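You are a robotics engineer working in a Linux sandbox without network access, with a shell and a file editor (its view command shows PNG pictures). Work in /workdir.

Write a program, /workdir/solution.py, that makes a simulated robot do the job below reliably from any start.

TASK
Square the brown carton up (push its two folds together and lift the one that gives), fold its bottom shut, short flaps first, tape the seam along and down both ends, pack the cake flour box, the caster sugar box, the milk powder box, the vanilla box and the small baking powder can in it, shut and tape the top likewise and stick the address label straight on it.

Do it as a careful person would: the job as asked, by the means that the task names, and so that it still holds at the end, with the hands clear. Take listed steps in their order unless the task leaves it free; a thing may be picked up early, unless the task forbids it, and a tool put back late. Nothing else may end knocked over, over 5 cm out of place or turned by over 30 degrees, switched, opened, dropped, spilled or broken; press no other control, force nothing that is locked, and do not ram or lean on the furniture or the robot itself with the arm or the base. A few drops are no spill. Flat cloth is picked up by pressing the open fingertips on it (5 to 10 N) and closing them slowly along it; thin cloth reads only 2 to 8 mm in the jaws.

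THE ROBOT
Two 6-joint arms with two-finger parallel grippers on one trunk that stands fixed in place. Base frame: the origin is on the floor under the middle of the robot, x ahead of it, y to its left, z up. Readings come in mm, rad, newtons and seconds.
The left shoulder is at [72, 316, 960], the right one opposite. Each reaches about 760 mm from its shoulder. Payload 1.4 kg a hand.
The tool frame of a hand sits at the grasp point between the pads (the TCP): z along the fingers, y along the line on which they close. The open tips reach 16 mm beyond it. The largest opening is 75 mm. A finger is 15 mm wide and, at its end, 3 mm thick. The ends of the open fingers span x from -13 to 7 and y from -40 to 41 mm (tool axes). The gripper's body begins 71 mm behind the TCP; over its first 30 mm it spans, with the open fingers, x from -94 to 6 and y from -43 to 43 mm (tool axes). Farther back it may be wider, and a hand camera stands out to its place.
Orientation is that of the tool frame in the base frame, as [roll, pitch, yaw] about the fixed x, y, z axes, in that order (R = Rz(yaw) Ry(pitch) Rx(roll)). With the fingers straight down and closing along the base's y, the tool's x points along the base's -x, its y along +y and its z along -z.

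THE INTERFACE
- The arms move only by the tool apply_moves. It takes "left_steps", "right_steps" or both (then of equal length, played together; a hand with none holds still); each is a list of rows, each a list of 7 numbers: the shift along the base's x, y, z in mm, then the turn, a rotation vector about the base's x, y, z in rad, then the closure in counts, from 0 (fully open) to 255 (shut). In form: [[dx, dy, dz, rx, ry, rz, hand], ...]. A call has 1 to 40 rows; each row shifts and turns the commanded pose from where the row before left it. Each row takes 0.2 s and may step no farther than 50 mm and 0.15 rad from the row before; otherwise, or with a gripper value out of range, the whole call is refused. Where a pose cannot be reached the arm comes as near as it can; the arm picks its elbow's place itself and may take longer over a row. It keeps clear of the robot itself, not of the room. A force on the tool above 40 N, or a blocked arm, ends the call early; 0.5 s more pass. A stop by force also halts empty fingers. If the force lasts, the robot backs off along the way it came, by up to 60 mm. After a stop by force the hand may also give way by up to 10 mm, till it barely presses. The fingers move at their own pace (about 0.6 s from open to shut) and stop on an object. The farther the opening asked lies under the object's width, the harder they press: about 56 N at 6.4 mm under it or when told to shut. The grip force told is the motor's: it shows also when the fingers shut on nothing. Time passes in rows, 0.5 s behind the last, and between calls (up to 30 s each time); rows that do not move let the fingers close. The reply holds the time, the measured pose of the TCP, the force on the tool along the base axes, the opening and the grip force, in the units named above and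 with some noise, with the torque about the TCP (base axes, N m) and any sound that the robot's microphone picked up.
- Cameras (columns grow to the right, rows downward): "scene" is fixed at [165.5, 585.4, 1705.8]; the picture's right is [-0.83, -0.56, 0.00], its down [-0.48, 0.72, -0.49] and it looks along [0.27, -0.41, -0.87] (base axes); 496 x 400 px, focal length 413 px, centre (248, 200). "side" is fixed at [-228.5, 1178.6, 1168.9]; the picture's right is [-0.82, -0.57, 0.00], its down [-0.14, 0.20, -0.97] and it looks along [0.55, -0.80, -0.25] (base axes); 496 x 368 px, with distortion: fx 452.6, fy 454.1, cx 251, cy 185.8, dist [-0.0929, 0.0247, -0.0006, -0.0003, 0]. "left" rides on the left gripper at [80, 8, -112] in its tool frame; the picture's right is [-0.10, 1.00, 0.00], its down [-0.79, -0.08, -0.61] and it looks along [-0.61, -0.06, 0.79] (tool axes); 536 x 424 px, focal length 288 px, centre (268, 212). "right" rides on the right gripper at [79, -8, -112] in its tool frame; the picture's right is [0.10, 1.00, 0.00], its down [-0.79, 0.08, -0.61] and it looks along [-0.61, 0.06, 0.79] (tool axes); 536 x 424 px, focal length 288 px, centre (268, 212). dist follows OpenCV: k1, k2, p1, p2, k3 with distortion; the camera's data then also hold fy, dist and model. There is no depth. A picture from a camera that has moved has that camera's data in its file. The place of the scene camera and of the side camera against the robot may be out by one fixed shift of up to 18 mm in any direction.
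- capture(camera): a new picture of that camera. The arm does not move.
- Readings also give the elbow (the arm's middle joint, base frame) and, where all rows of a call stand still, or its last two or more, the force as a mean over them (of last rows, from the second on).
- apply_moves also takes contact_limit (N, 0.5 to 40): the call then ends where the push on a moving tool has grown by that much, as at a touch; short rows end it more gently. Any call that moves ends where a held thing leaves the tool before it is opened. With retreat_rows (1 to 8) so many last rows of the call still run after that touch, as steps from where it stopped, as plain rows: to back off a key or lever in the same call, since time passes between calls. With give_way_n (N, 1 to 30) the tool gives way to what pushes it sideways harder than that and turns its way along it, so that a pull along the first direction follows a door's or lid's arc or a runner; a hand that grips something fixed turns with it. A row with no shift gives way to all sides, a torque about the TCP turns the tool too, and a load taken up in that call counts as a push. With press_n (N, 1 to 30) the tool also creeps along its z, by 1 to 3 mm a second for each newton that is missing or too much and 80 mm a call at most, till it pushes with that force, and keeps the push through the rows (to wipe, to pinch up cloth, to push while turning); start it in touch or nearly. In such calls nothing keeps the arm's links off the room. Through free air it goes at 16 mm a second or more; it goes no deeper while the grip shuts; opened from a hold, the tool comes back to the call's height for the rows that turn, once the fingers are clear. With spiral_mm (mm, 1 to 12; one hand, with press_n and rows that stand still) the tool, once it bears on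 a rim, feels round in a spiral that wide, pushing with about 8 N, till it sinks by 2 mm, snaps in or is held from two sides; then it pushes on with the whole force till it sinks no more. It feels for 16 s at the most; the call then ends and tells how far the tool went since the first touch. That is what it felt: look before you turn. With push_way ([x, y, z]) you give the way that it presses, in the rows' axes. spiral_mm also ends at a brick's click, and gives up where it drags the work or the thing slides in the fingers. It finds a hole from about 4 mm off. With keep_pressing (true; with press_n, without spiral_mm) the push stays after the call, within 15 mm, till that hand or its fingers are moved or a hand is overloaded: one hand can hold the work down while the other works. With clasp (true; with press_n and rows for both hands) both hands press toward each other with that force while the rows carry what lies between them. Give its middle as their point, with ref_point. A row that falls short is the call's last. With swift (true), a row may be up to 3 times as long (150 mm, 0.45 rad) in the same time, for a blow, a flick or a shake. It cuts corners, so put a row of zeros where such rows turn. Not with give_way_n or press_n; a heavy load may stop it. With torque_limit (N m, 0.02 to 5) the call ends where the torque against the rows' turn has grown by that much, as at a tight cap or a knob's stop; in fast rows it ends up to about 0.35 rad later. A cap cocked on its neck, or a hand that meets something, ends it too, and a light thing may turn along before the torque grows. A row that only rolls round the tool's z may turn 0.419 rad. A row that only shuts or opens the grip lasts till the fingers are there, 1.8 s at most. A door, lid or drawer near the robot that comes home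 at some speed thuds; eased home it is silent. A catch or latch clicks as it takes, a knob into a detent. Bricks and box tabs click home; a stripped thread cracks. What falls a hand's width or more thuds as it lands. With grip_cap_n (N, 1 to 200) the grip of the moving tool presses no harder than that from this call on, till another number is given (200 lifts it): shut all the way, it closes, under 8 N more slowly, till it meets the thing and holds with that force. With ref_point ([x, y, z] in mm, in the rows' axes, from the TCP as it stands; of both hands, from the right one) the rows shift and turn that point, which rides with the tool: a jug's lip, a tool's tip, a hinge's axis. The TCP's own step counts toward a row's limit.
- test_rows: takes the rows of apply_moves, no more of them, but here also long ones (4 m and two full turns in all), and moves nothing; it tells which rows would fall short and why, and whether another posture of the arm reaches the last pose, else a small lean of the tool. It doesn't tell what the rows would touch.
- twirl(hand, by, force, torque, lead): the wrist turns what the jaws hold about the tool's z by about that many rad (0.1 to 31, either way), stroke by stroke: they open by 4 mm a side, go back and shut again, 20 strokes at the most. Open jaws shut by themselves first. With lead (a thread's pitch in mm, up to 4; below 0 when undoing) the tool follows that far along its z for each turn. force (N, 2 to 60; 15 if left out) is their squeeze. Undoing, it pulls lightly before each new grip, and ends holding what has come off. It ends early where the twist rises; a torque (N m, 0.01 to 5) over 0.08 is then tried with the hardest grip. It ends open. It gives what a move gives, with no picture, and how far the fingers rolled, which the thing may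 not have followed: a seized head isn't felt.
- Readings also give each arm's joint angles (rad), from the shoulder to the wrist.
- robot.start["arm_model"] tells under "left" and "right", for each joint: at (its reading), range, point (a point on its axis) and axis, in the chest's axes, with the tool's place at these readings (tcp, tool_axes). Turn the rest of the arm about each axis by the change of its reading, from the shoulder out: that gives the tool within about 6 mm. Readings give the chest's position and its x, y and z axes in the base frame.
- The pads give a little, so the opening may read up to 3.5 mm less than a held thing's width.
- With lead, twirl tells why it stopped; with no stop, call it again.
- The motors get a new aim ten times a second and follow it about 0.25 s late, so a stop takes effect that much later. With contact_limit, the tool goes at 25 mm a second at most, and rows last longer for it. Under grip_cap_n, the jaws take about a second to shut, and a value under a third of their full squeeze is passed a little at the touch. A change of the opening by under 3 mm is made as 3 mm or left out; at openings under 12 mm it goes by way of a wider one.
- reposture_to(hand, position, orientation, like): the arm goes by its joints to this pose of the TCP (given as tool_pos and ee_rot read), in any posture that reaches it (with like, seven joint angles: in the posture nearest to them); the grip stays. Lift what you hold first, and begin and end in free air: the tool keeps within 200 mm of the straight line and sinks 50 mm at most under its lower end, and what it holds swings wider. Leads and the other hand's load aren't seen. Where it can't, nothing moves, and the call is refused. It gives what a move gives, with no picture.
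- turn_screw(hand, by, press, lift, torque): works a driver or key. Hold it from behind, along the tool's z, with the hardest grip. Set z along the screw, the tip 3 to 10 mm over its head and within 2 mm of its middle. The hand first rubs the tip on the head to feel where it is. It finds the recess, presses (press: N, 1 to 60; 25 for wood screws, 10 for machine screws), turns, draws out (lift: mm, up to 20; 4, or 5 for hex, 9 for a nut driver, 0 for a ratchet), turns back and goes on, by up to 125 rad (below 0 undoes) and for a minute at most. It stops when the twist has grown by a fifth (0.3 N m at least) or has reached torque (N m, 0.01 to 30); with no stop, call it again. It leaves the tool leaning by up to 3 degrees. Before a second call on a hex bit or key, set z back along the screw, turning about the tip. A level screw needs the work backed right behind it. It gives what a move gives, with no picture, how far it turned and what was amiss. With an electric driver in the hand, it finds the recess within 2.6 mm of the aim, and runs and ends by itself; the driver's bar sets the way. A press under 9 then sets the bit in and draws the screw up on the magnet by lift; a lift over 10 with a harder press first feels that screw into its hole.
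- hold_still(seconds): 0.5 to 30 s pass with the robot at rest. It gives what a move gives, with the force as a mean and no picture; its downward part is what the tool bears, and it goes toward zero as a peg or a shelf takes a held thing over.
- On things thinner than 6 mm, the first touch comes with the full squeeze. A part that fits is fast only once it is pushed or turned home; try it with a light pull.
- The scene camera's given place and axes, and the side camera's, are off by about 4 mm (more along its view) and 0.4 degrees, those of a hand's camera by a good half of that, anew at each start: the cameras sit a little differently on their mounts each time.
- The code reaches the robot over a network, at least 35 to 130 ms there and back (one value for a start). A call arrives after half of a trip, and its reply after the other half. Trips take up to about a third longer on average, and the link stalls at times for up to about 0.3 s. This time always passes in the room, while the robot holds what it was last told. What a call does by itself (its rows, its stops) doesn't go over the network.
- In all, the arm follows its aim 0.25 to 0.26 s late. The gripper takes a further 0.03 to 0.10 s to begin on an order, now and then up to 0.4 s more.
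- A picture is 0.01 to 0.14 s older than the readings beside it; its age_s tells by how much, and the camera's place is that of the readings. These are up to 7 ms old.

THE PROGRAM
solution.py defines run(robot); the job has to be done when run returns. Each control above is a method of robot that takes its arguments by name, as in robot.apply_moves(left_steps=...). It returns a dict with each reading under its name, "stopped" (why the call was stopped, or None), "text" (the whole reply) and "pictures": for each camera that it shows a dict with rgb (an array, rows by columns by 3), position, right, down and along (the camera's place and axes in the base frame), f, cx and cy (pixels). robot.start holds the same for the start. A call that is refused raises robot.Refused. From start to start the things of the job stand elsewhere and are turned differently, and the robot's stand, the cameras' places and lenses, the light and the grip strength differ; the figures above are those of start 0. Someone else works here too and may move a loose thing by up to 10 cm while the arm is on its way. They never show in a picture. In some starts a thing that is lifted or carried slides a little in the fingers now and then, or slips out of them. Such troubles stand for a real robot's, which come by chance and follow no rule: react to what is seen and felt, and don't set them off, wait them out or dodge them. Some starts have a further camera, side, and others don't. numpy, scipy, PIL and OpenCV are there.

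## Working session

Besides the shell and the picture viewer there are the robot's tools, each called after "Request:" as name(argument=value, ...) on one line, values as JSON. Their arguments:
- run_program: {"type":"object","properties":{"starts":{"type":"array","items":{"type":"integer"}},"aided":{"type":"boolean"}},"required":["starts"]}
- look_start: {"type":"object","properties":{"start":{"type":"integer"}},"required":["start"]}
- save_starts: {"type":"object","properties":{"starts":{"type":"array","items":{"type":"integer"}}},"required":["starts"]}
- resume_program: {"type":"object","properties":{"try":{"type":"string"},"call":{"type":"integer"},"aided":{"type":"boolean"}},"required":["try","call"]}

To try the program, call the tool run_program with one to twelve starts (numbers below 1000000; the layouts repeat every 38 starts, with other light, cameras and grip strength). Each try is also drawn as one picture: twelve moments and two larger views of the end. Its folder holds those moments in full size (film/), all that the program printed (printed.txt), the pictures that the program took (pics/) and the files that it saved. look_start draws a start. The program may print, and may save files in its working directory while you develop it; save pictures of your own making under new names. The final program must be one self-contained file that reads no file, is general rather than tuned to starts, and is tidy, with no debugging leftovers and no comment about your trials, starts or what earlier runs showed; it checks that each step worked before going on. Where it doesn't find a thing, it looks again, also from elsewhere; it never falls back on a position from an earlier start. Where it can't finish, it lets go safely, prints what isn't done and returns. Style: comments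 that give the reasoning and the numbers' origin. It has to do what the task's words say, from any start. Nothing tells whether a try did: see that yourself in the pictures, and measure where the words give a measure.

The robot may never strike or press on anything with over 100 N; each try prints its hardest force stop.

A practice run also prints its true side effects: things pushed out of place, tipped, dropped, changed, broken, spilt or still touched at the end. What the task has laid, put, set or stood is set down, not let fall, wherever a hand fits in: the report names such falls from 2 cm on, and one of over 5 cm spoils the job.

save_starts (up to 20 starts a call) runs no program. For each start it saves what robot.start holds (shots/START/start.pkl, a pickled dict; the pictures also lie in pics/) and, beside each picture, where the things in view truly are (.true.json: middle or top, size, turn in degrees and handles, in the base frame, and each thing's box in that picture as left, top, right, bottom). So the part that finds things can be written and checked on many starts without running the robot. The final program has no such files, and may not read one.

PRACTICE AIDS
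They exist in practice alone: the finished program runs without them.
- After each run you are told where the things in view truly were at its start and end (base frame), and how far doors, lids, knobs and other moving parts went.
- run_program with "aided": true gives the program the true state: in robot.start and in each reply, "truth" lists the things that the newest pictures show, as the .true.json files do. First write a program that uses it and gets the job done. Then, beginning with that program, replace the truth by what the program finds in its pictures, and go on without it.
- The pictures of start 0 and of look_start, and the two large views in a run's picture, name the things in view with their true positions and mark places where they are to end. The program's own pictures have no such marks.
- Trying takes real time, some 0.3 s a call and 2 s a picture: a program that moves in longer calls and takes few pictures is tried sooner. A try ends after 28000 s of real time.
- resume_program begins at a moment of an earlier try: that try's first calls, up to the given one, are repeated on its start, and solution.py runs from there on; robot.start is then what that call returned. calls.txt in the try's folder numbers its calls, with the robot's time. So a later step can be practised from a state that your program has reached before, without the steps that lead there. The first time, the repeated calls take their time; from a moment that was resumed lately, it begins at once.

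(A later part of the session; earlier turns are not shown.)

Request:
run_program(starts=[200,202,204,206,208,210,212,214,216,218])

```text
start 200: the program ran to its end; ended at 1742 s after 862 calls; force stops 0; side effects: none; picture: runs/088_start200/film.png
truly, at the start (base frame, mm): brown carton middle [501.0, 2.0, 742.0], turned -90.0 degrees; cake flour box middle [638.0, 292.0, 764.0], turned -91.0 degrees; brown carton inside top [456.0, 2.0, 818.0], turned -90.0 degrees; caster sugar box middle [553.0, 293.0, 761.0], turned -91.0 degrees; milk powder box middle [477.0, 339.0, 759.0], turned -91.0 degrees; vanilla box middle [409.0, 335.0, 758.0], turned -91.0 degrees; small baking powder can middle [443.0, 237.0, 764.0], turned -91.0 degrees; address label middle [482.0, -496.0, 823.0], turned -86.0 degrees; brown carton back bottom flap middle [413.0, -149.0, 751.0], turned to 0.0 degrees (shut 90.0, open 0.0); brown carton front bottom flap middle [412.0, 1.0, 742.0], turned to 0.0 degrees (shut 90.0, open 0.0); brown carton left bottom flap middle [415.0, 36.0, 748.0], turned to 0.0 degrees (shut 90.0, open 0.0); brown carton right bottom flap middle [417.0, -184.0, 744.0], turned to -0.0 degrees (shut 90.0, open 0.0); brown carton back wall middle [502.0, -148.0, 751.0], turned to 178.0 degrees (shut 90.0, open 0.0); brown carton left wall middle [500.0, 37.0, 748.0], turned to 2.0 degrees (shut 90.0, open 0.0); brown carton back top flap middle [591.0, -147.0, 751.0], turned to 0.0 degrees (shut 90.0, open 0.0); brown carton left top flap middle [585.0, 38.0, 748.0], turned to 0.0 degrees (shut 90.0, open 0.0)
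truly, at the end (base frame, mm): brown carton middle [552.0, -29.0, 792.0], turned -107.0 degrees; cake flour box middle [434.0, -36.0, 767.0], turned -119.0 degrees; brown carton inside top [479.0, -7.0, 748.0], turned -107.0 degrees; caster sugar box middle [499.0, -69.0, 765.0], turned 72.0 degrees; milk powder box middle [522.0, 26.0, 762.0], turned 72.0 degrees; vanilla box middle [458.0, 58.0, 761.0], turned 70.0 degrees; small baking powder can middle [446.0, -16.0, 806.0], turned 100.0 degrees; address label middle [515.0, -20.0, 845.0], turned -17.0 degrees; label feeder middle [507.0, -495.0, 785.0], turned -86.0 degrees; tape board middle [562.0, -419.0, 744.0], turned -86.0 degrees; red tape gun middle [553.0, -340.0, 777.0], turned 4.0 degrees; white goods tray middle [528.0, 294.0, 746.0], turned -91.0 degrees; brown carton right wall middle [447.0, -114.0, 792.0], turned to 89.8 degrees (shut 90.0, open 0.0); brown carton right top flap middle [458.0, -77.0, 839.0], turned to 89.9 degrees (shut 90.0, open 0.0)
truly, parts that move: brown carton back bottom flap turns from 90 (shut) to 0 (open) degrees: 0 at the start, -3.3 to 90.3 on the way, 90 at the end; brown carton front bottom flap turns from 90 (shut) to 0 (open) degrees: 0 at the start, 0 to 90.3 on the way, 90 at the end; brown carton left bottom flap turns from 90 (shut) to 0 (open) degrees: 0 at the start, 0 to 141.3 on the way, 89.7 at the end; brown carton right bottom flap turns from 90 (shut) to 0 (open) degrees: -0 at the start, -0 to 144.6 on the way, 89.7 at the end; brown carton back wall turns from 90 (shut) to 0 (open) degrees: 178 at the start, 45 to 178 on the way, 90.2 at the end; brown carton left wall turns from 90 (shut) to 0 (open) degrees: 2 at the start, 2 to 135 on the way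, 89.8 at the end; brown carton back top flap turns from 90 (shut) to 0 (open) degrees: 0 at the start, -19.7 to 90.3 on the way, 90.2 at the end; brown carton left top flap turns from 90 (shut) to 0 (open) degrees: 0 at the start, -61.5 to 129.5 on the way, 90 at the end
While trying to tape the seam's other half: the carton is not where it was.

start 202: the program ran to its end; ended at 1740 s after 831 calls; force stops 0; side effects: none; picture: runs/088_start202/film.png
truly, at the start (base frame, mm): brown carton middle [452.0, 27.0, 742.0], turned -88.0 degrees; cake flour box middle [555.0, 275.0, 764.0], turned -90.0 degrees; brown carton inside top [407.0, 26.0, 818.0], turned -88.0 degrees; caster sugar box middle [470.0, 275.0, 761.0], turned -90.0 degrees; milk powder box middle [393.0, 320.0, 759.0], turned -90.0 degrees; vanilla box middle [325.0, 315.0, 758.0], turned -90.0 degrees; small baking powder can middle [360.0, 217.0, 764.0], turned -90.0 degrees; address label middle [398.0, -553.0, 823.0], turned -85.0 degrees; brown carton back bottom flap middle [368.0, -126.0, 751.0], turned to 0.0 degrees (shut 90.0, open 0.0); brown carton front bottom flap middle [363.0, 24.0, 742.0], turned to 0.0 degrees (shut 90.0, open 0.0); brown carton right bottom flap middle [374.0, -161.0, 744.0], turned to -0.0 degrees (shut 90.0, open 0.0); brown carton left bottom flap middle [366.0, 59.0, 748.0], turned to 0.0 degrees (shut 90.0, open 0.0); brown carton back wall middle [457.0, -122.0, 751.0], turned to 178.0 degrees (shut 90.0, open 0.0); brown carton right wall middle [459.0, -158.0, 744.0], turned to 2.0 degrees (shut 90.0, open 0.0); brown carton left wall middle [451.0, 63.0, 748.0], turned to 2.0 degrees (shut 90.0, open 0.0); brown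 carton back top flap middle [546.0, -119.0, 751.0], turned to 0.0 degrees (shut 90.0, open 0.0)
truly, at the end (base frame, mm): brown carton middle [557.0, -103.0, 792.0], turned -102.0 degrees; cake flour box middle [438.0, -123.0, 768.0], turned 77.0 degrees; brown carton inside top [482.0, -87.0, 748.0], turned -102.0 degrees; caster sugar box middle [503.0, -147.0, 765.0], turned 75.0 degrees; milk powder box middle [521.0, -55.0, 762.0], turned 75.0 degrees; vanilla box middle [451.0, -22.0, 761.0], turned 76.0 degrees; small baking powder can middle [444.0, -93.0, 805.0], turned 106.0 degrees; address label middle [518.0, -96.0, 845.0], turned -13.0 degrees; label feeder middle [424.0, -551.0, 785.0], turned -85.0 degrees; red tape gun middle [473.0, -392.0, 777.0], turned 5.0 degrees; tape board middle [477.0, -475.0, 744.0], turned -85.0 degrees; white goods tray middle [445.0, 275.0, 746.0], turned -90.0 degrees; brown carton right wall middle [457.0, -196.0, 792.0], turned to 89.4 degrees (shut 90.0, open 0.0); brown carton right top flap middle [465.0, -159.0, 839.0], turned to 90.0 degrees (shut 90.0, open 0.0); checked tea towel middle [657.0, 474.0, 762.0], its own corners [[574.0, 546.0, 745.0], [574.0, 413.0, 745.0], [730.0, 406.0, 780.0], [700.0, 546.0, 746.0]], 21% lying open; small blue tray middle [655.0, 475.0, 760.0], turned -90.0 degrees
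truly, parts that move: brown carton back bottom flap turns from 90 (shut) to 0 (open) degrees: 0 at the start, -17 to 90.3 on the way, 90 at the end; brown carton front bottom flap turns from 90 (shut) to 0 (open) degrees: 0 at the start, -1.3 to 90.3 on the way, 90 at the end; brown carton right bottom flap turns from 90 (shut) to 0 (open) degrees: -0 at the start, -0 to 146.6 on the way, 89.7 at the end; brown carton left bottom flap turns from 90 (shut) to 0 (open) degrees: 0 at the start, 0 to 141.9 on the way, 89.7 at the end; brown carton back wall turns from 90 (shut) to 0 (open) degrees: 178 at the start, 45 to 178 on the way, 90.6 at the end; brown carton right wall turns from 90 (shut) to 0 (open) degrees: 2 at the start, 2 to 135 on the way, 89.4 at the end; brown carton left wall turns from 90 (shut) to 0 (open) degrees: 2 at the start, 2 to 135 on the way, 89.4 at the end; brown carton back top flap turns from 90 (shut) to 0 (open) degrees: 0 at the start, -18 to 90.3 on the way, 90.3 at the end
While trying to fold a long flap: the carton is not where it was.
While trying to lay the label on: the address label is not where it was.

start 204: the program ran to its end; ended at 1371 s after 670 calls; force stops 0; side effects: none; picture: runs/088_start204/film.png
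truly, at the start (base frame, mm): brown carton middle [470.0, 124.0, 742.0], turned -118.0 degrees; cake flour box middle [544.0, 418.0, 764.0], turned -89.0 degrees; brown carton inside top [431.0, 145.0, 818.0], turned -118.0 degrees; caster sugar box middle [459.0, 416.0, 761.0], turned -89.0 degrees; milk powder box middle [381.0, 459.0, 759.0], turned -89.0 degrees; vanilla box middle [314.0, 453.0, 758.0], turned -89.0 degrees; small baking powder can middle [351.0, 355.0, 764.0], turned -89.0 degrees; address label middle [403.0, -424.0, 823.0], turned -78.0 degrees; label feeder middle [428.0, -418.0, 785.0], turned -78.0 degrees; tape board middle [470.0, -335.0, 744.0], turned -78.0 degrees; red tape gun middle [457.0, -261.0, 777.0], turned 12.0 degrees; white goods tray middle [434.0, 415.0, 746.0], turned -89.0 degrees; brown carton right top flap middle [459.0, -79.0, 744.0], turned to -0.0 degrees (shut 90.0, open 0.0); brown carton right wall middle [383.0, -39.0, 744.0], turned to 2.0 degrees (shut 90.0, open 0.0); brown carton back top flap middle [478.0, -50.0, 751.0], turned to 0.0 degrees (shut 90.0, open 0.0); brown carton back wall middle [400.0, -8.0, 751.0], turned to 178.0 degrees (shut 90.0, open 0.0)
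truly, at the end (base frame, mm): brown carton middle [357.0, 27.0, 792.0], turned 103.0 degrees; cake flour box middle [463.0, 101.0, 767.0], turned -76.0 degrees; brown carton inside top [432.0, 43.0, 748.0], turned 103.0 degrees; caster sugar box middle [395.0, 86.0, 765.0], turned -78.0 degrees; milk powder box middle [412.0, 1.0, 762.0], turned 101.0 degrees; vanilla box middle [486.0, 2.0, 761.0], turned 102.0 degrees; small baking powder can middle [466.0, 68.0, 807.0], turned -85.0 degrees; address label middle [403.0, -424.0, 823.0], turned -78.0 degrees; label feeder middle [428.0, -418.0, 785.0], turned -78.0 degrees; white goods tray middle [434.0, 415.0, 746.0], turned -89.0 degrees; tape board middle [470.0, -335.0, 744.0], turned -78.0 degrees; brown carton right top flap middle [415.0, 121.0, 859.0], turned to 58.4 degrees (shut 90.0, open 0.0); brown carton right wall middle [408.0, 153.0, 792.0], turned to 89.7 degrees (shut 90.0, open 0.0); red tape gun middle [572.0, -273.0, 777.0], turned -67.0 degrees; checked tea towel middle [657.0, 624.0, 762.0], its own corners [[574.0, 696.0, 745.0], [574.0, 563.0, 745.0], [730.0, 556.0, 780.0], [700.0, 696.0, 746.0]], 21% lying open; small blue tray middle [655.0, 625.0, 760.0], turned -90.0 degrees
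truly, parts that move: brown carton right top flap turns from 90 (shut) to 0 (open) degrees: -0 at the start, -66.1 to 98.6 on the way, 58.4 at the end; brown carton right wall turns from 90 (shut) to 0 (open) degrees: 2 at the start, 2 to 135 on the way, 89.7 at the end; brown carton back top flap turns from 90 (shut) to 0 (open) degrees: 0 at the start, -21.2 to 7.2 on the way, -9.2 at the end; brown carton back wall turns from 90 (shut) to 0 (open) degrees: 178 at the start, 45 to 178 on the way, 90.3 at the end; brown carton left bottom flap turns from 90 (shut) to 0 (open) degrees: 0 at the start, 0 to 144.4 on the way, 89.7 at the end; brown carton front bottom flap turns from 90 (shut) to 0 (open) degrees: 0 at the start, -1.8 to 90.3 on the way, 90 at the end; brown carton left wall turns from 90 (shut) to 0 (open) degrees: 2 at the start, 2 to 135 on the way, 89.7 at the end; brown carton left top flap turns from 90 (shut) to 0 (open) degrees: 0 at the start, -57.1 to 126.5 on the way, 75.9 at the end
While trying to pack the cake flour box: the cake flour box is not where it was.
While trying to fold a long flap: the carton is not where it was.
While trying to fold a long flap: the carton is not where it was.
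While trying to fold a long flap: the carton is not where it was.
While trying to fold a long flap: the carton is not where it was.
Stopped: could not fold a long flap. Not done: folding the top shut, taping the top, sticking the label on, putting the tape gun back.

start 206: the program ran to its end; ended at 1255 s after 625 calls; force stops 0; side effects: none; picture: runs/088_start206/film.png
truly, at the start (base frame, mm): brown carton middle [431.0, 111.0, 742.0], turned -103.0 degrees; cake flour box middle [419.0, 615.0, 764.0], turned -11.0 degrees; brown carton inside top [388.0, 121.0, 818.0], turned -103.0 degrees; caster sugar box middle [403.0, 531.0, 761.0], turned -11.0 degrees; milk powder box middle [344.0, 464.0, 759.0], turned -11.0 degrees; vanilla box middle [336.0, 396.0, 758.0], turned -11.0 degrees; small baking powder can middle [439.0, 412.0, 764.0], turned -11.0 degrees; address label middle [379.0, -398.0, 823.0], turned -92.0 degrees; label feeder middle [405.0, -399.0, 785.0], turned -92.0 degrees; white goods tray middle [398.0, 507.0, 746.0], turned -11.0 degrees; tape board middle [467.0, -330.0, 744.0], turned -92.0 degrees; red tape gun middle [474.0, -255.0, 777.0], turned -2.0 degrees; brown carton left bottom flap middle [356.0, 164.0, 748.0], turned to 0.0 degrees (shut 90.0, open 0.0); brown carton left wall middle [439.0, 146.0, 748.0], turned to 2.0 degrees (shut 90.0, open 0.0); brown carton front bottom flap middle [344.0, 131.0, 742.0], turned to 0.0 degrees (shut 90.0, open 0.0); brown carton right wall middle [391.0, -69.0, 744.0], turned to 2.0 degrees (shut 90.0, open 0.0)
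truly, at the end (base frame, mm): brown carton middle [358.0, 52.0, 792.0], turned 124.0 degrees; cake flour box middle [421.0, 157.0, 767.0], turned -55.0 degrees; brown carton inside top [422.0, 94.0, 748.0], turned 124.0 degrees; caster sugar box middle [365.0, 117.0, 765.0], turned -56.0 degrees; milk powder box middle [410.0, 41.0, 762.0], turned -56.0 degrees; vanilla box middle [336.0, 396.0, 758.0], turned -10.0 degrees; small baking powder can middle [439.0, 412.0, 764.0], turned -11.0 degrees; address label middle [379.0, -398.0, 823.0], turned -92.0 degrees; label feeder middle [405.0, -399.0, 785.0], turned -92.0 degrees; white goods tray middle [398.0, 507.0, 746.0], turned -11.0 degrees; brown carton right top flap middle [346.0, 207.0, 871.0], turned to -33.3 degrees (shut 90.0, open 0.0); tape board middle [467.0, -330.0, 744.0], turned -92.0 degrees; red tape gun middle [569.0, -310.0, 777.0], turned -64.0 degrees; brown carton right wall middle [358.0, 190.0, 792.0], turned to 87.5 degrees (shut 90.0, open 0.0); brown carton back top flap middle [485.0, 144.0, 881.0], turned to -5.6 degrees (shut 90.0, open 0.0); brown carton back wall middle [482.0, 142.0, 792.0], turned to 92.5 degrees (shut 90.0, open 0.0)
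truly, parts that move: brown carton left bottom flap turns from 90 (shut) to 0 (open) degrees: 0 at the start, 0 to 143.6 on the way, 89.9 at the end; brown carton left wall turns from 90 (shut) to 0 (open) degrees: 2 at the start, 2 to 135 on the way, 87.5 at the end; brown carton front bottom flap turns from 90 (shut) to 0 (open) degrees: 0 at the start, -0.9 to 90.3 on the way, 90.2 at the end; brown carton right wall turns from 90 (shut) to 0 (open) degrees: 2 at the start, 2 to 135 on the way, 87.5 at the end; brown carton left top flap turns from 90 (shut) to 0 (open) degrees: 0 at the start, -61.9 to 1.7 on the way, -34.1 at the end; brown carton right bottom flap turns from 90 (shut) to 0 (open) degrees: -0 at the start, -0 to 149 on the way, 89.9 at the end; brown carton back bottom flap turns from 90 (shut) to 0 (open) degrees: 0 at the start, -16.6 to 90.3 on the way, 90.2 at the end; brown carton back wall turns from 90 (shut) to 0 (open) degrees: 178 at the start, 45 to 178 on the way, 92.5 at the end
While trying to tape the seam's other half: the tape does not take on the end wall.
While trying to pack the cake flour box: the cake flour box is not where it was.
While trying to pack the cake flour box: stopped in row 5 (left hand): the held thing left the tool; the commanded pose is now the measured one.
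While trying to pack the milk powder box: the milk powder box is not where it was.
While trying to pack the vanilla box: the vanilla box is not where it was.
While trying to pack the vanilla box: the fingers missed it.
While trying to pack the vanilla box: the vanilla box is not where it was.
While trying to pack the vanilla box: the fingers missed it.
Stopped: could not pack the vanilla box. Not done: packing, folding the top shut, taping the top, sticking the label on, putting the tape gun back.

start 208: the program ran to its end; ended at 1847 s after 900 calls; force stops 0; side effects: none; picture: runs/088_start208/film.png
truly, at the start (base frame, mm): brown carton middle [338.0, 49.0, 742.0], turned -96.0 degrees; cake flour box middle [307.0, 325.0, 764.0], turned -178.0 degrees; brown carton inside top [294.0, 53.0, 818.0], turned -96.0 degrees; caster sugar box middle [304.0, 410.0, 761.0], turned -178.0 degrees; milk powder box middle [346.0, 489.0, 759.0], turned -178.0 degrees; vanilla box middle [338.0, 557.0, 758.0], turned -178.0 degrees; small baking powder can middle [242.0, 518.0, 764.0], turned -178.0 degrees; address label middle [320.0, -459.0, 823.0], turned -90.0 degrees; brown carton front bottom flap middle [250.0, 58.0, 742.0], turned to 0.0 degrees (shut 90.0, open 0.0); brown carton left bottom flap middle [257.0, 92.0, 748.0], turned to 0.0 degrees (shut 90.0, open 0.0); brown carton left wall middle [341.0, 84.0, 748.0], turned to 2.0 degrees (shut 90.0, open 0.0); brown carton back bottom flap middle [235.0, -91.0, 751.0], turned to 0.0 degrees (shut 90.0, open 0.0); brown carton back wall middle [323.0, -100.0, 751.0], turned to 178.0 degrees (shut 90.0, open 0.0); brown carton right bottom flap middle [235.0, -127.0, 744.0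], turned to -0.0 degrees (shut 90.0, open 0.0); brown carton left top flap middle [426.0, 76.0, 748.0], turned to 0.0 degrees (shut 90.0, open 0.0); brown carton front top flap middle [426.0, 40.0, 742.0], turned to 0.0 degrees (shut 90.0, open 0.0)
truly, at the end (base frame, mm): brown carton middle [483.0, -35.0, 792.0], turned -97.0 degrees; cake flour box middle [368.0, -66.0, 768.0], turned -99.0 degrees; brown carton inside top [406.0, -25.0, 748.0], turned -97.0 degrees; caster sugar box middle [434.0, -74.0, 765.0], turned -100.0 degrees; milk powder box middle [445.0, 13.0, 762.0], turned -99.0 degrees; vanilla box middle [372.0, 41.0, 761.0], turned -98.0 degrees; address label middle [445.0, -30.0, 845.0], turned -7.0 degrees; label feeder middle [346.0, -459.0, 785.0], turned -90.0 degrees; white goods tray middle [303.0, 435.0, 746.0], turned -178.0 degrees; tape board middle [405.0, -387.0, 744.0], turned -90.0 degrees; red tape gun middle [411.0, -306.0, 777.0], turned 0.0 degrees; checked tea towel middle [607.0, 524.0, 762.0], its own corners [[524.0, 596.0, 745.0], [524.0, 463.0, 745.0], [680.0, 456.0, 780.0], [650.0, 596.0, 746.0]], 21% lying open; small blue tray middle [605.0, 525.0, 760.0], turned -90.0 degrees; brown carton right wall middle [392.0, -137.0, 792.0], turned to 89.3 degrees (shut 90.0, open 0.0); brown carton right top flap middle [397.0, -99.0, 839.0], turned to 90.0 degrees (shut 90.0, open 0.0); brown carton left wall middle [420.0, 85.0, 792.0], turned to 89.3 degrees (shut 90.0, open 0.0)
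truly, parts that move: brown carton front bottom flap turns from 90 (shut) to 0 (open) degrees: 0 at the start, -0.5 to 90.3 on the way, 90 at the end; brown carton left bottom flap turns from 90 (shut) to 0 (open) degrees: 0 at the start, 0 to 141.4 on the way, 89.7 at the end; brown carton left wall turns from 90 (shut) to 0 (open) degrees: 2 at the start, 2 to 135 on the way, 89.3 at the end; brown carton back bottom flap turns from 90 (shut) to 0 (open) degrees: 0 at the start, -17.7 to 90.3 on the way, 90 at the end; brown carton back wall turns from 90 (shut) to 0 (open) degrees: 178 at the start, 45 to 178 on the way, 90.7 at the end; brown carton right bottom flap turns from 90 (shut) to 0 (open) degrees: -0 at the start, -0 to 148.3 on the way, 89.7 at the end; brown carton left top flap turns from 90 (shut) to 0 (open) degrees: 0 at the start, -60.2 to 127.6 on the way, 90 at the end; brown carton front top flap turns from 90 (shut) to 0 (open) degrees: 0 at the start, -23.1 to 90.3 on the way, 90.2 at the end
While trying to fold a long flap: the carton is not where it was.
While trying to fold a long flap: the carton is not where it was.
While trying to pack the baking powder can: the baking powder can is not where it was.
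While trying to pack the baking powder can: the baking powder can is not where it was.

start 210: the program ran to its end; ended at 1991 s after 1017 calls; force stops 0; side effects: none; picture: runs/088_start210/film.png
truly, at the start (base frame, mm): brown carton middle [415.0, 173.0, 742.0], turned -100.0 degrees; cake flour box middle [505.0, 425.0, 764.0], turned -90.0 degrees; brown carton inside top [371.0, 180.0, 818.0], turned -100.0 degrees; caster sugar box middle [420.0, 425.0, 761.0], turned -90.0 degrees; milk powder box middle [343.0, 470.0, 759.0], turned -90.0 degrees; vanilla box middle [275.0, 465.0, 758.0], turned -90.0 degrees; small baking powder can middle [310.0, 367.0, 764.0], turned -90.0 degrees; address label middle [320.0, -359.0, 823.0], turned -90.0 degrees; brown carton back bottom flap middle [303.0, 40.0, 751.0], turned to 0.0 degrees (shut 90.0, open 0.0); white goods tray middle [395.0, 425.0, 746.0], turned -90.0 degrees; brown carton back wall middle [390.0, 25.0, 751.0], turned to 178.0 degrees (shut 90.0, open 0.0); brown carton front bottom flap middle [328.0, 188.0, 742.0], turned to 0.0 degrees (shut 90.0, open 0.0); brown carton left bottom flap middle [337.0, 222.0, 748.0], turned to 0.0 degrees (shut 90.0, open 0.0); brown carton back top flap middle [478.0, 11.0, 751.0], turned to 0.0 degrees (shut 90.0, open 0.0); brown carton left wall middle [421.0, 208.0, 748.0], turned to 2.0 degrees (shut 90.0, open 0.0); red tape gun middle [409.0, -212.0, 777.0], turned 0.0 degrees
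truly, at the end (base frame, mm): brown carton middle [374.0, 110.0, 792.0], turned 101.0 degrees; cake flour box middle [478.0, 176.0, 768.0], turned -80.0 degrees; brown carton inside top [450.0, 125.0, 748.0], turned 101.0 degrees; caster sugar box middle [409.0, 169.0, 765.0], turned -80.0 degrees; milk powder box middle [423.0, 75.0, 762.0], turned 101.0 degrees; vanilla box middle [501.0, 72.0, 761.0], turned 99.0 degrees; small baking powder can middle [480.0, 144.0, 805.0], turned -89.0 degrees; address label middle [320.0, -359.0, 823.0], turned -90.0 degrees; label feeder middle [346.0, -359.0, 785.0], turned -90.0 degrees; white goods tray middle [395.0, 425.0, 746.0], turned -90.0 degrees; brown carton right wall middle [429.0, 236.0, 792.0], turned to 89.2 degrees (shut 90.0, open 0.0); brown carton right top flap middle [436.0, 198.0, 842.0], turned to 85.1 degrees (shut 90.0, open 0.0); tape board middle [405.0, -287.0, 744.0], turned -90.0 degrees; red tape gun middle [499.0, -261.0, 777.0], turned -61.0 degrees; brown carton front top flap middle [396.0, 115.0, 874.0], turned to 35.8 degrees (shut 90.0, open 0.0); brown carton back top flap middle [509.0, 138.0, 877.0], turned to 25.8 degrees (shut 90.0, open 0.0)
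truly, parts that move: brown carton back bottom flap turns from 90 (shut) to 0 (open) degrees: 0 at the start, -17.4 to 90.4 on the way, 90 at the end; brown carton back wall turns from 90 (shut) to 0 (open) degrees: 178 at the start, 45 to 178 on the way, 90.8 at the end; brown carton front bottom flap turns from 90 (shut) to 0 (open) degrees: 0 at the start, -0.6 to 90.3 on the way, 90 at the end; brown carton left bottom flap turns from 90 (shut) to 0 (open) degrees: 0 at the start, 0 to 145 on the way, 89.7 at the end; brown carton back top flap turns from 90 (shut) to 0 (open) degrees: 0 at the start, -17.7 to 47.4 on the way, 25.8 at the end; brown carton left wall turns from 90 (shut) to 0 (open) degrees: 2 at the start, 2 to 135 on the way, 89.2 at the end; brown carton left top flap turns from 90 (shut) to 0 (open) degrees: 0 at the start, -58.8 to 124.8 on the way, 86.4 at the end; brown carton right wall turns from 90 (shut) to 0 (open) degrees: 2 at the start, 2 to 135 on the way, 89.2 at the end
While trying to tape the seam's other half: the tape gun is not where it was.
While trying to fold a long flap: the carton is not where it was.
While trying to fold a long flap: the carton is not where it was.
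While trying to fold a long flap: the carton is not where it was.
While trying to tape the seam: the tape does not take on the end wall.
While trying to tape the seam: the tape does not take on the end wall.
While trying to tape the seam: the tape does not take on the end wall.
While trying to tape the seam: the tape does not take on the end wall.
While trying to tape the seam: the tape does not take on the end wall.
Stopped: could not tape the seam. Not done: taping the top, sticking the label on, putting the tape gun back.

start 212: the program ran to its end; ended at 1870 s after 931 calls; force stops 0; side effects: none; picture: runs/088_start212/film.png
truly, at the start (base frame, mm): brown carton middle [365.0, 70.0, 742.0], turned -82.0 degrees; cake flour box middle [328.0, 282.0, 764.0], turned -177.0 degrees; brown carton inside top [321.0, 64.0, 818.0], turned -82.0 degrees; caster sugar box middle [324.0, 367.0, 761.0], turned -177.0 degrees; milk powder box middle [366.0, 446.0, 759.0], turned -177.0 degrees; vanilla box middle [357.0, 514.0, 758.0], turned -177.0 degrees; small baking powder can middle [261.0, 474.0, 764.0], turned -177.0 degrees; address label middle [290.0, -458.0, 823.0], turned -89.0 degrees; brown carton left bottom flap middle [276.0, 93.0, 748.0], turned to 0.0 degrees (shut 90.0, open 0.0); brown carton front bottom flap middle [277.0, 58.0, 742.0], turned to 0.0 degrees (shut 90.0, open 0.0); brown carton left wall middle [360.0, 105.0, 748.0], turned to 2.0 degrees (shut 90.0, open 0.0); brown carton back bottom flap middle [299.0, -90.0, 751.0], turned to 0.0 degrees (shut 90.0, open 0.0); white goods tray middle [323.0, 392.0, 746.0], turned -177.0 degrees; brown carton back wall middle [386.0, -78.0, 751.0], turned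 to 178.0 degrees (shut 90.0, open 0.0); brown carton left top flap middle [445.0, 117.0, 748.0], turned to 0.0 degrees (shut 90.0, open 0.0); brown carton front top flap middle [453.0, 83.0, 742.0], turned to 0.0 degrees (shut 90.0, open 0.0)
truly, at the end (base frame, mm): brown carton middle [445.0, -5.0, 792.0], turned -91.0 degrees; cake flour box middle [331.0, -49.0, 768.0], turned -90.0 degrees; brown carton inside top [368.0, -4.0, 748.0], turned -91.0 degrees; caster sugar box middle [400.0, -47.0, 765.0], turned -92.0 degrees; milk powder box middle [396.0, 42.0, 762.0], turned -91.0 degrees; vanilla box middle [325.0, 56.0, 761.0], turned -93.0 degrees; small baking powder can middle [335.0, -15.0, 805.0], turned -29.0 degrees; address label middle [406.0, -7.0, 845.0], turned 0.0 degrees; label feeder middle [316.0, -457.0, 785.0], turned -89.0 degrees; white goods tray middle [323.0, 392.0, 746.0], turned -177.0 degrees; tape board middle [374.0, -384.0, 744.0], turned -89.0 degrees; red tape gun middle [372.0, -307.0, 777.0], turned 1.0 degrees; checked tea towel middle [607.0, 574.0, 762.0], its own corners [[524.0, 646.0, 745.0], [524.0, 513.0, 745.0], [680.0, 506.0, 780.0], [650.0, 646.0, 746.0]], 21% lying open; small blue tray middle [605.0, 575.0, 760.0], turned -90.0 degrees; brown carton right wall middle [367.0, -117.0, 792.0], turned to 89.3 degrees (shut 90.0, open 0.0); brown carton left wall middle [369.0, 107.0, 792.0], turned to 89.3 degrees (shut 90.0, open 0.0)
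truly, parts that move: brown carton left bottom flap turns from 90 (shut) to 0 (open) degrees: 0 at the start, 0 to 141.9 on the way, 89.7 at the end; brown carton front bottom flap turns from 90 (shut) to 0 (open) degrees: 0 at the start, -0.8 to 90.3 on the way, 90 at the end; brown carton left wall turns from 90 (shut) to 0 (open) degrees: 2 at the start, 2 to 135 on the way, 89.3 at the end; brown carton back bottom flap turns from 90 (shut) to 0 (open) degrees: 0 at the start, -10.5 to 90.3 on the way, 90 at the end; brown carton back wall turns from 90 (shut) to 0 (open) degrees: 178 at the start, 45 to 178 on the way, 90.7 at the end; brown carton left top flap turns from 90 (shut) to 0 (open) degrees: 0 at the start, -56.6 to 129.5 on the way, 90 at the end; brown carton front top flap turns from 90 (shut) to 0 (open) degrees: 0 at the start, -24.5 to 90.3 on the way, 90.2 at the end; brown carton right bottom flap turns from 90 (shut) to 0 (open) degrees: -0 at the start, -0 to 149 on the way, 89.9 at the end
While trying to fold a long flap: the carton is not where it was.
While trying to fold a long flap: the carton is not where it was.
While trying to bend a short flap: the flap did not keep its crease.
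While trying to fold a long flap: the carton is not where it was.
While trying to turn the carton round: the carton is not where it was.

start 214: the program ran to its end; ended at 1795 s after 884 calls; force stops 0; side effects: none; picture: runs/088_start214/film.png
truly, at the start (base frame, mm): brown carton middle [422.0, 74.0, 742.0], turned -102.0 degrees; cake flour box middle [555.0, 325.0, 764.0], turned -90.0 degrees; brown carton inside top [378.0, 83.0, 818.0], turned -102.0 degrees; caster sugar box middle [470.0, 325.0, 761.0], turned -90.0 degrees; milk powder box middle [393.0, 370.0, 759.0], turned -90.0 degrees; vanilla box middle [325.0, 365.0, 758.0], turned -90.0 degrees; small baking powder can middle [360.0, 267.0, 764.0], turned -90.0 degrees; address label middle [373.0, -492.0, 823.0], turned -97.0 degrees; brown carton back bottom flap middle [304.0, -55.0, 751.0], turned to 0.0 degrees (shut 90.0, open 0.0); brown carton back wall middle [391.0, -73.0, 751.0], turned to 178.0 degrees (shut 90.0, open 0.0); brown carton front bottom flap middle [335.0, 92.0, 742.0], turned to 0.0 degrees (shut 90.0, open 0.0); brown carton left bottom flap middle [346.0, 125.0, 748.0], turned to 0.0 degrees (shut 90.0, open 0.0); brown carton back top flap middle [478.0, -91.0, 751.0], turned to 0.0 degrees (shut 90.0, open 0.0); brown carton left wall middle [429.0, 108.0, 748.0], turned to 2.0 degrees (shut 90.0, open 0.0); brown carton front top flap middle [509.0, 56.0, 742.0], turned to 0.0 degrees (shut 90.0, open 0.0); brown carton left top flap middle [512.0, 91.0, 748.0], turned to 0.0 degrees (shut 90.0, open 0.0)
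truly, at the end (base frame, mm): brown carton middle [513.0, -1.0, 792.0], turned -97.0 degrees; cake flour box middle [395.0, -36.0, 767.0], turned 84.0 degrees; brown carton inside top [437.0, 8.0, 748.0], turned -97.0 degrees; caster sugar box middle [464.0, -47.0, 765.0], turned 81.0 degrees; milk powder box middle [473.0, 43.0, 762.0], turned 82.0 degrees; vanilla box middle [405.0, 74.0, 761.0], turned -97.0 degrees; small baking powder can middle [403.0, -11.0, 807.0], turned 111.0 degrees; address label middle [476.0, 1.0, 845.0], turned -6.0 degrees; label feeder middle [399.0, -495.0, 785.0], turned -97.0 degrees; tape board middle [466.0, -430.0, 744.0], turned -97.0 degrees; white goods tray middle [445.0, 327.0, 746.0], turned -90.0 degrees; red tape gun middle [475.0, -358.0, 777.0], turned -7.0 degrees; checked tea towel middle [657.0, 525.0, 762.0], its own corners [[574.0, 596.0, 745.0], [574.0, 464.0, 745.0], [729.0, 456.0, 780.0], [699.0, 596.0, 746.0]], 21% lying open; small blue tray middle [655.0, 525.0, 760.0], turned -90.0 degrees; brown carton left wall middle [450.0, 118.0, 792.0], turned to 89.3 degrees (shut 90.0, open 0.0); brown carton left top flap middle [446.0, 80.0, 839.0], turned to 90.0 degrees (shut 90.0, open 0.0)
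truly, parts that move: brown carton back bottom flap turns from 90 (shut) to 0 (open) degrees: 0 at the start, -17.7 to 90.3 on the way, 90 at the end; brown carton back wall turns from 90 (shut) to 0 (open) degrees: 178 at the start, 45 to 178 on the way, 90.7 at the end; brown carton front bottom flap turns from 90 (shut) to 0 (open) degrees: 0 at the start, -0.7 to 90.3 on the way, 90 at the end; brown carton left bottom flap turns from 90 (shut) to 0 (open) degrees: 0 at the start, 0 to 140.9 on the way, 89.7 at the end; brown carton back top flap turns from 90 (shut) to 0 (open) degrees: 0 at the start, -17 to 90.3 on the way, 90.2 at the end; brown carton left wall turns from 90 (shut) to 0 (open) degrees: 2 at the start, 2 to 135 on the way, 89.3 at the end; brown carton front top flap turns from 90 (shut) to 0 (open) degrees: 0 at the start, -22.8 to 90.3 on the way, 90.3 at the end; brown carton left top flap turns from 90 (shut) to 0 (open) degrees: 0 at the start, -60.2 to 129.9 on the way, 90 at the end
While trying to turn the carton over: the carton did not tip over.
While trying to bend a short flap: the flap did not keep its crease.
While trying to fold a long flap: the carton is not where it was.
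While trying to press the label down: the carton is not where it was.

start 216: the program ran to its end; ended at 1685 s after 838 calls; force stops 0; side effects: none; picture: runs/088_start216/film.png
truly, at the start (base frame, mm): brown carton middle [503.0, 91.0, 742.0], turned -108.0 degrees; cake flour box middle [479.0, 303.0, 764.0], turned 174.0 degrees; brown carton inside top [461.0, 104.0, 818.0], turned -108.0 degrees; caster sugar box middle [488.0, 387.0, 761.0], turned 174.0 degrees; milk powder box middle [540.0, 460.0, 759.0], turned 174.0 degrees; vanilla box middle [542.0, 528.0, 758.0], turned 174.0 degrees; small baking powder can middle [441.0, 503.0, 764.0], turned 174.0 degrees; address label middle [453.0, -433.0, 823.0], turned -98.0 degrees; brown carton back bottom flap middle [373.0, -25.0, 751.0], turned to 0.0 degrees (shut 90.0, open 0.0); brown carton right bottom flap middle [366.0, -59.0, 744.0], turned to -0.0 degrees (shut 90.0, open 0.0); brown carton back wall middle [458.0, -52.0, 751.0], turned to 178.0 degrees (shut 90.0, open 0.0); brown carton right wall middle [447.0, -86.0, 744.0], turned to 2.0 degrees (shut 90.0, open 0.0); brown carton front bottom flap middle [419.0, 118.0, 742.0], turned to 0.0 degrees (shut 90.0, open 0.0); brown carton left bottom flap middle [433.0, 150.0, 748.0], turned to 0.0 degrees (shut 90.0, open 0.0); brown carton back top flap middle [542.0, -79.0, 751.0], turned to 0.0 degrees (shut 90.0, open 0.0); brown carton left wall middle [514.0, 124.0, 748.0], turned to 2.0 degrees (shut 90.0, open 0.0)
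truly, at the end (base frame, mm): brown carton middle [561.0, -28.0, 792.0], turned -106.0 degrees; cake flour box middle [437.0, -36.0, 767.0], turned -109.0 degrees; brown carton inside top [487.0, -6.0, 748.0], turned -106.0 degrees; caster sugar box middle [506.0, -56.0, 765.0], turned -106.0 degrees; milk powder box middle [536.0, 24.0, 762.0], turned -105.0 degrees; vanilla box middle [466.0, 60.0, 761.0], turned -107.0 degrees; small baking powder can middle [450.0, -8.0, 805.0], turned -64.0 degrees; address label middle [522.0, -19.0, 845.0], turned -16.0 degrees; label feeder middle [479.0, -436.0, 785.0], turned -98.0 degrees; white goods tray middle [490.0, 412.0, 746.0], turned 174.0 degrees; tape board middle [547.0, -373.0, 744.0], turned -98.0 degrees; red tape gun middle [561.0, -298.0, 777.0], turned -8.0 degrees; brown carton right wall middle [456.0, -114.0, 792.0], turned to 89.6 degrees (shut 90.0, open 0.0); brown carton left wall middle [518.0, 101.0, 792.0], turned to 89.6 degrees (shut 90.0, open 0.0)
truly, parts that move: brown carton back bottom flap turns from 90 (shut) to 0 (open) degrees: 0 at the start, -3.4 to 90.3 on the way, 90 at the end; brown carton right bottom flap turns from 90 (shut) to 0 (open) degrees: -0 at the start, -0 to 140.3 on the way, 89.7 at the end; brown carton back wall turns from 90 (shut) to 0 (open) degrees: 178 at the start, 45 to 178 on the way, 90.4 at the end; brown carton right wall turns from 90 (shut) to 0 (open) degrees: 2 at the start, 2 to 135 on the way, 89.6 at the end; brown carton front bottom flap turns from 90 (shut) to 0 (open) degrees: 0 at the start, -2.7 to 90.3 on the way, 90 at the end; brown carton left bottom flap turns from 90 (shut) to 0 (open) degrees: 0 at the start, 0 to 143.4 on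 the way, 89.7 at the end; brown carton back top flap turns from 90 (shut) to 0 (open) degrees: 0 at the start, -21.2 to 90.3 on the way, 90.3 at the end; brown carton left wall turns from 90 (shut) to 0 (open) degrees: 2 at the start, 2 to 135 on the way, 89.6 at the end
While trying to pack the baking powder can: the baking powder can is not where it was.

start 218: the program ran to its end; ended at 1689 s after 817 calls; force stops 0; side effects: none; picture: runs/088_start218/film.png
truly, at the start (base frame, mm): brown carton middle [425.0, 97.0, 742.0], turned -90.0 degrees; cake flour box middle [376.0, 352.0, 764.0], turned 165.0 degrees; brown carton inside top [380.0, 97.0, 818.0], turned -90.0 degrees; caster sugar box middle [398.0, 434.0, 761.0], turned 165.0 degrees; milk powder box middle [461.0, 497.0, 759.0], turned 165.0 degrees; vanilla box middle [474.0, 564.0, 758.0], turned 165.0 degrees; small baking powder can middle [370.0, 555.0, 764.0], turned 165.0 degrees; address label middle [370.0, -409.0, 823.0], turned -90.0 degrees; label feeder middle [396.0, -409.0, 785.0], turned -90.0 degrees; tape board middle [455.0, -337.0, 744.0], turned -90.0 degrees; red tape gun middle [459.0, -262.0, 777.0], turned 0.0 degrees; white goods tray middle [404.0, 458.0, 746.0], turned 165.0 degrees; brown carton right bottom flap middle [340.0, -88.0, 744.0], turned to -0.0 degrees (shut 90.0, open 0.0); brown carton right wall middle [425.0, -88.0, 744.0], turned to 2.0 degrees (shut 90.0, open 0.0); brown carton back bottom flap middle [336.0, -53.0, 751.0], turned to 0.0 degrees (shut 90.0, open 0.0); brown carton back wall middle [425.0, -53.0, 751.0], turned to 178.0 degrees (shut 90.0, open 0.0)
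truly, at the end (base frame, mm): brown carton middle [540.0, 29.0, 792.0], turned -96.0 degrees; cake flour box middle [427.0, -5.0, 768.0], turned -96.0 degrees; brown carton inside top [464.0, 37.0, 748.0], turned -96.0 degrees; caster sugar box middle [493.0, -15.0, 765.0], turned -98.0 degrees; milk powder box middle [500.0, 81.0, 762.0], turned -97.0 degrees; vanilla box middle [431.0, 98.0, 761.0], turned -96.0 degrees; small baking powder can middle [429.0, 28.0, 805.0], turned -51.0 degrees; address label middle [500.0, 30.0, 845.0], turned -6.0 degrees; label feeder middle [396.0, -409.0, 785.0], turned -90.0 degrees; white goods tray middle [404.0, 458.0, 746.0], turned 165.0 degrees; tape board middle [455.0, -337.0, 744.0], turned -90.0 degrees; red tape gun middle [457.0, -263.0, 777.0], turned 0.0 degrees; brown carton left wall middle [475.0, 147.0, 792.0], turned to 89.0 degrees (shut 90.0, open 0.0); checked tea towel middle [657.0, 574.0, 762.0], its own corners [[574.0, 646.0, 745.0], [574.0, 513.0, 745.0], [730.0, 506.0, 780.0], [700.0, 646.0, 746.0]], 21% lying open; small blue tray middle [655.0, 575.0, 760.0], turned -90.0 degrees; brown carton left top flap middle [472.0, 109.0, 839.0], turned to 89.9 degrees (shut 90.0, open 0.0)
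truly, parts that move: brown carton right bottom flap turns from 90 (shut) to 0 (open) degrees: -0 at the start, -0 to 143.7 on the way, 89.7 at the end; brown carton right wall turns from 90 (shut) to 0 (open) degrees: 2 at the start, 2 to 135 on the way, 89 at the end; brown carton back bottom flap turns from 90 (shut) to 0 (open) degrees: 0 at the start, -5.6 to 90.3 on the way, 90 at the end; brown carton back wall turns from 90 (shut) to 0 (open) degrees: 178 at the start, 45 to 178 on the way, 91 at the end; brown carton left bottom flap turns from 90 (shut) to 0 (open) degrees: 0 at the start, 0 to 140.9 on the way, 89.7 at the end; brown carton left wall turns from 90 (shut) to 0 (open) degrees: 2 at the start, 2 to 135 on the way, 89 at the end; brown carton front bottom flap turns from 90 (shut) to 0 (open) degrees: 0 at the start, -1.7 to 90.3 on the way, 90 at the end; brown carton left top flap turns from 90 (shut) to 0 (open) degrees: 0 at the start, -60 to 130.2 on the way, 89.9 at the end
While trying to bend a short flap: the flap did not keep its crease.
```

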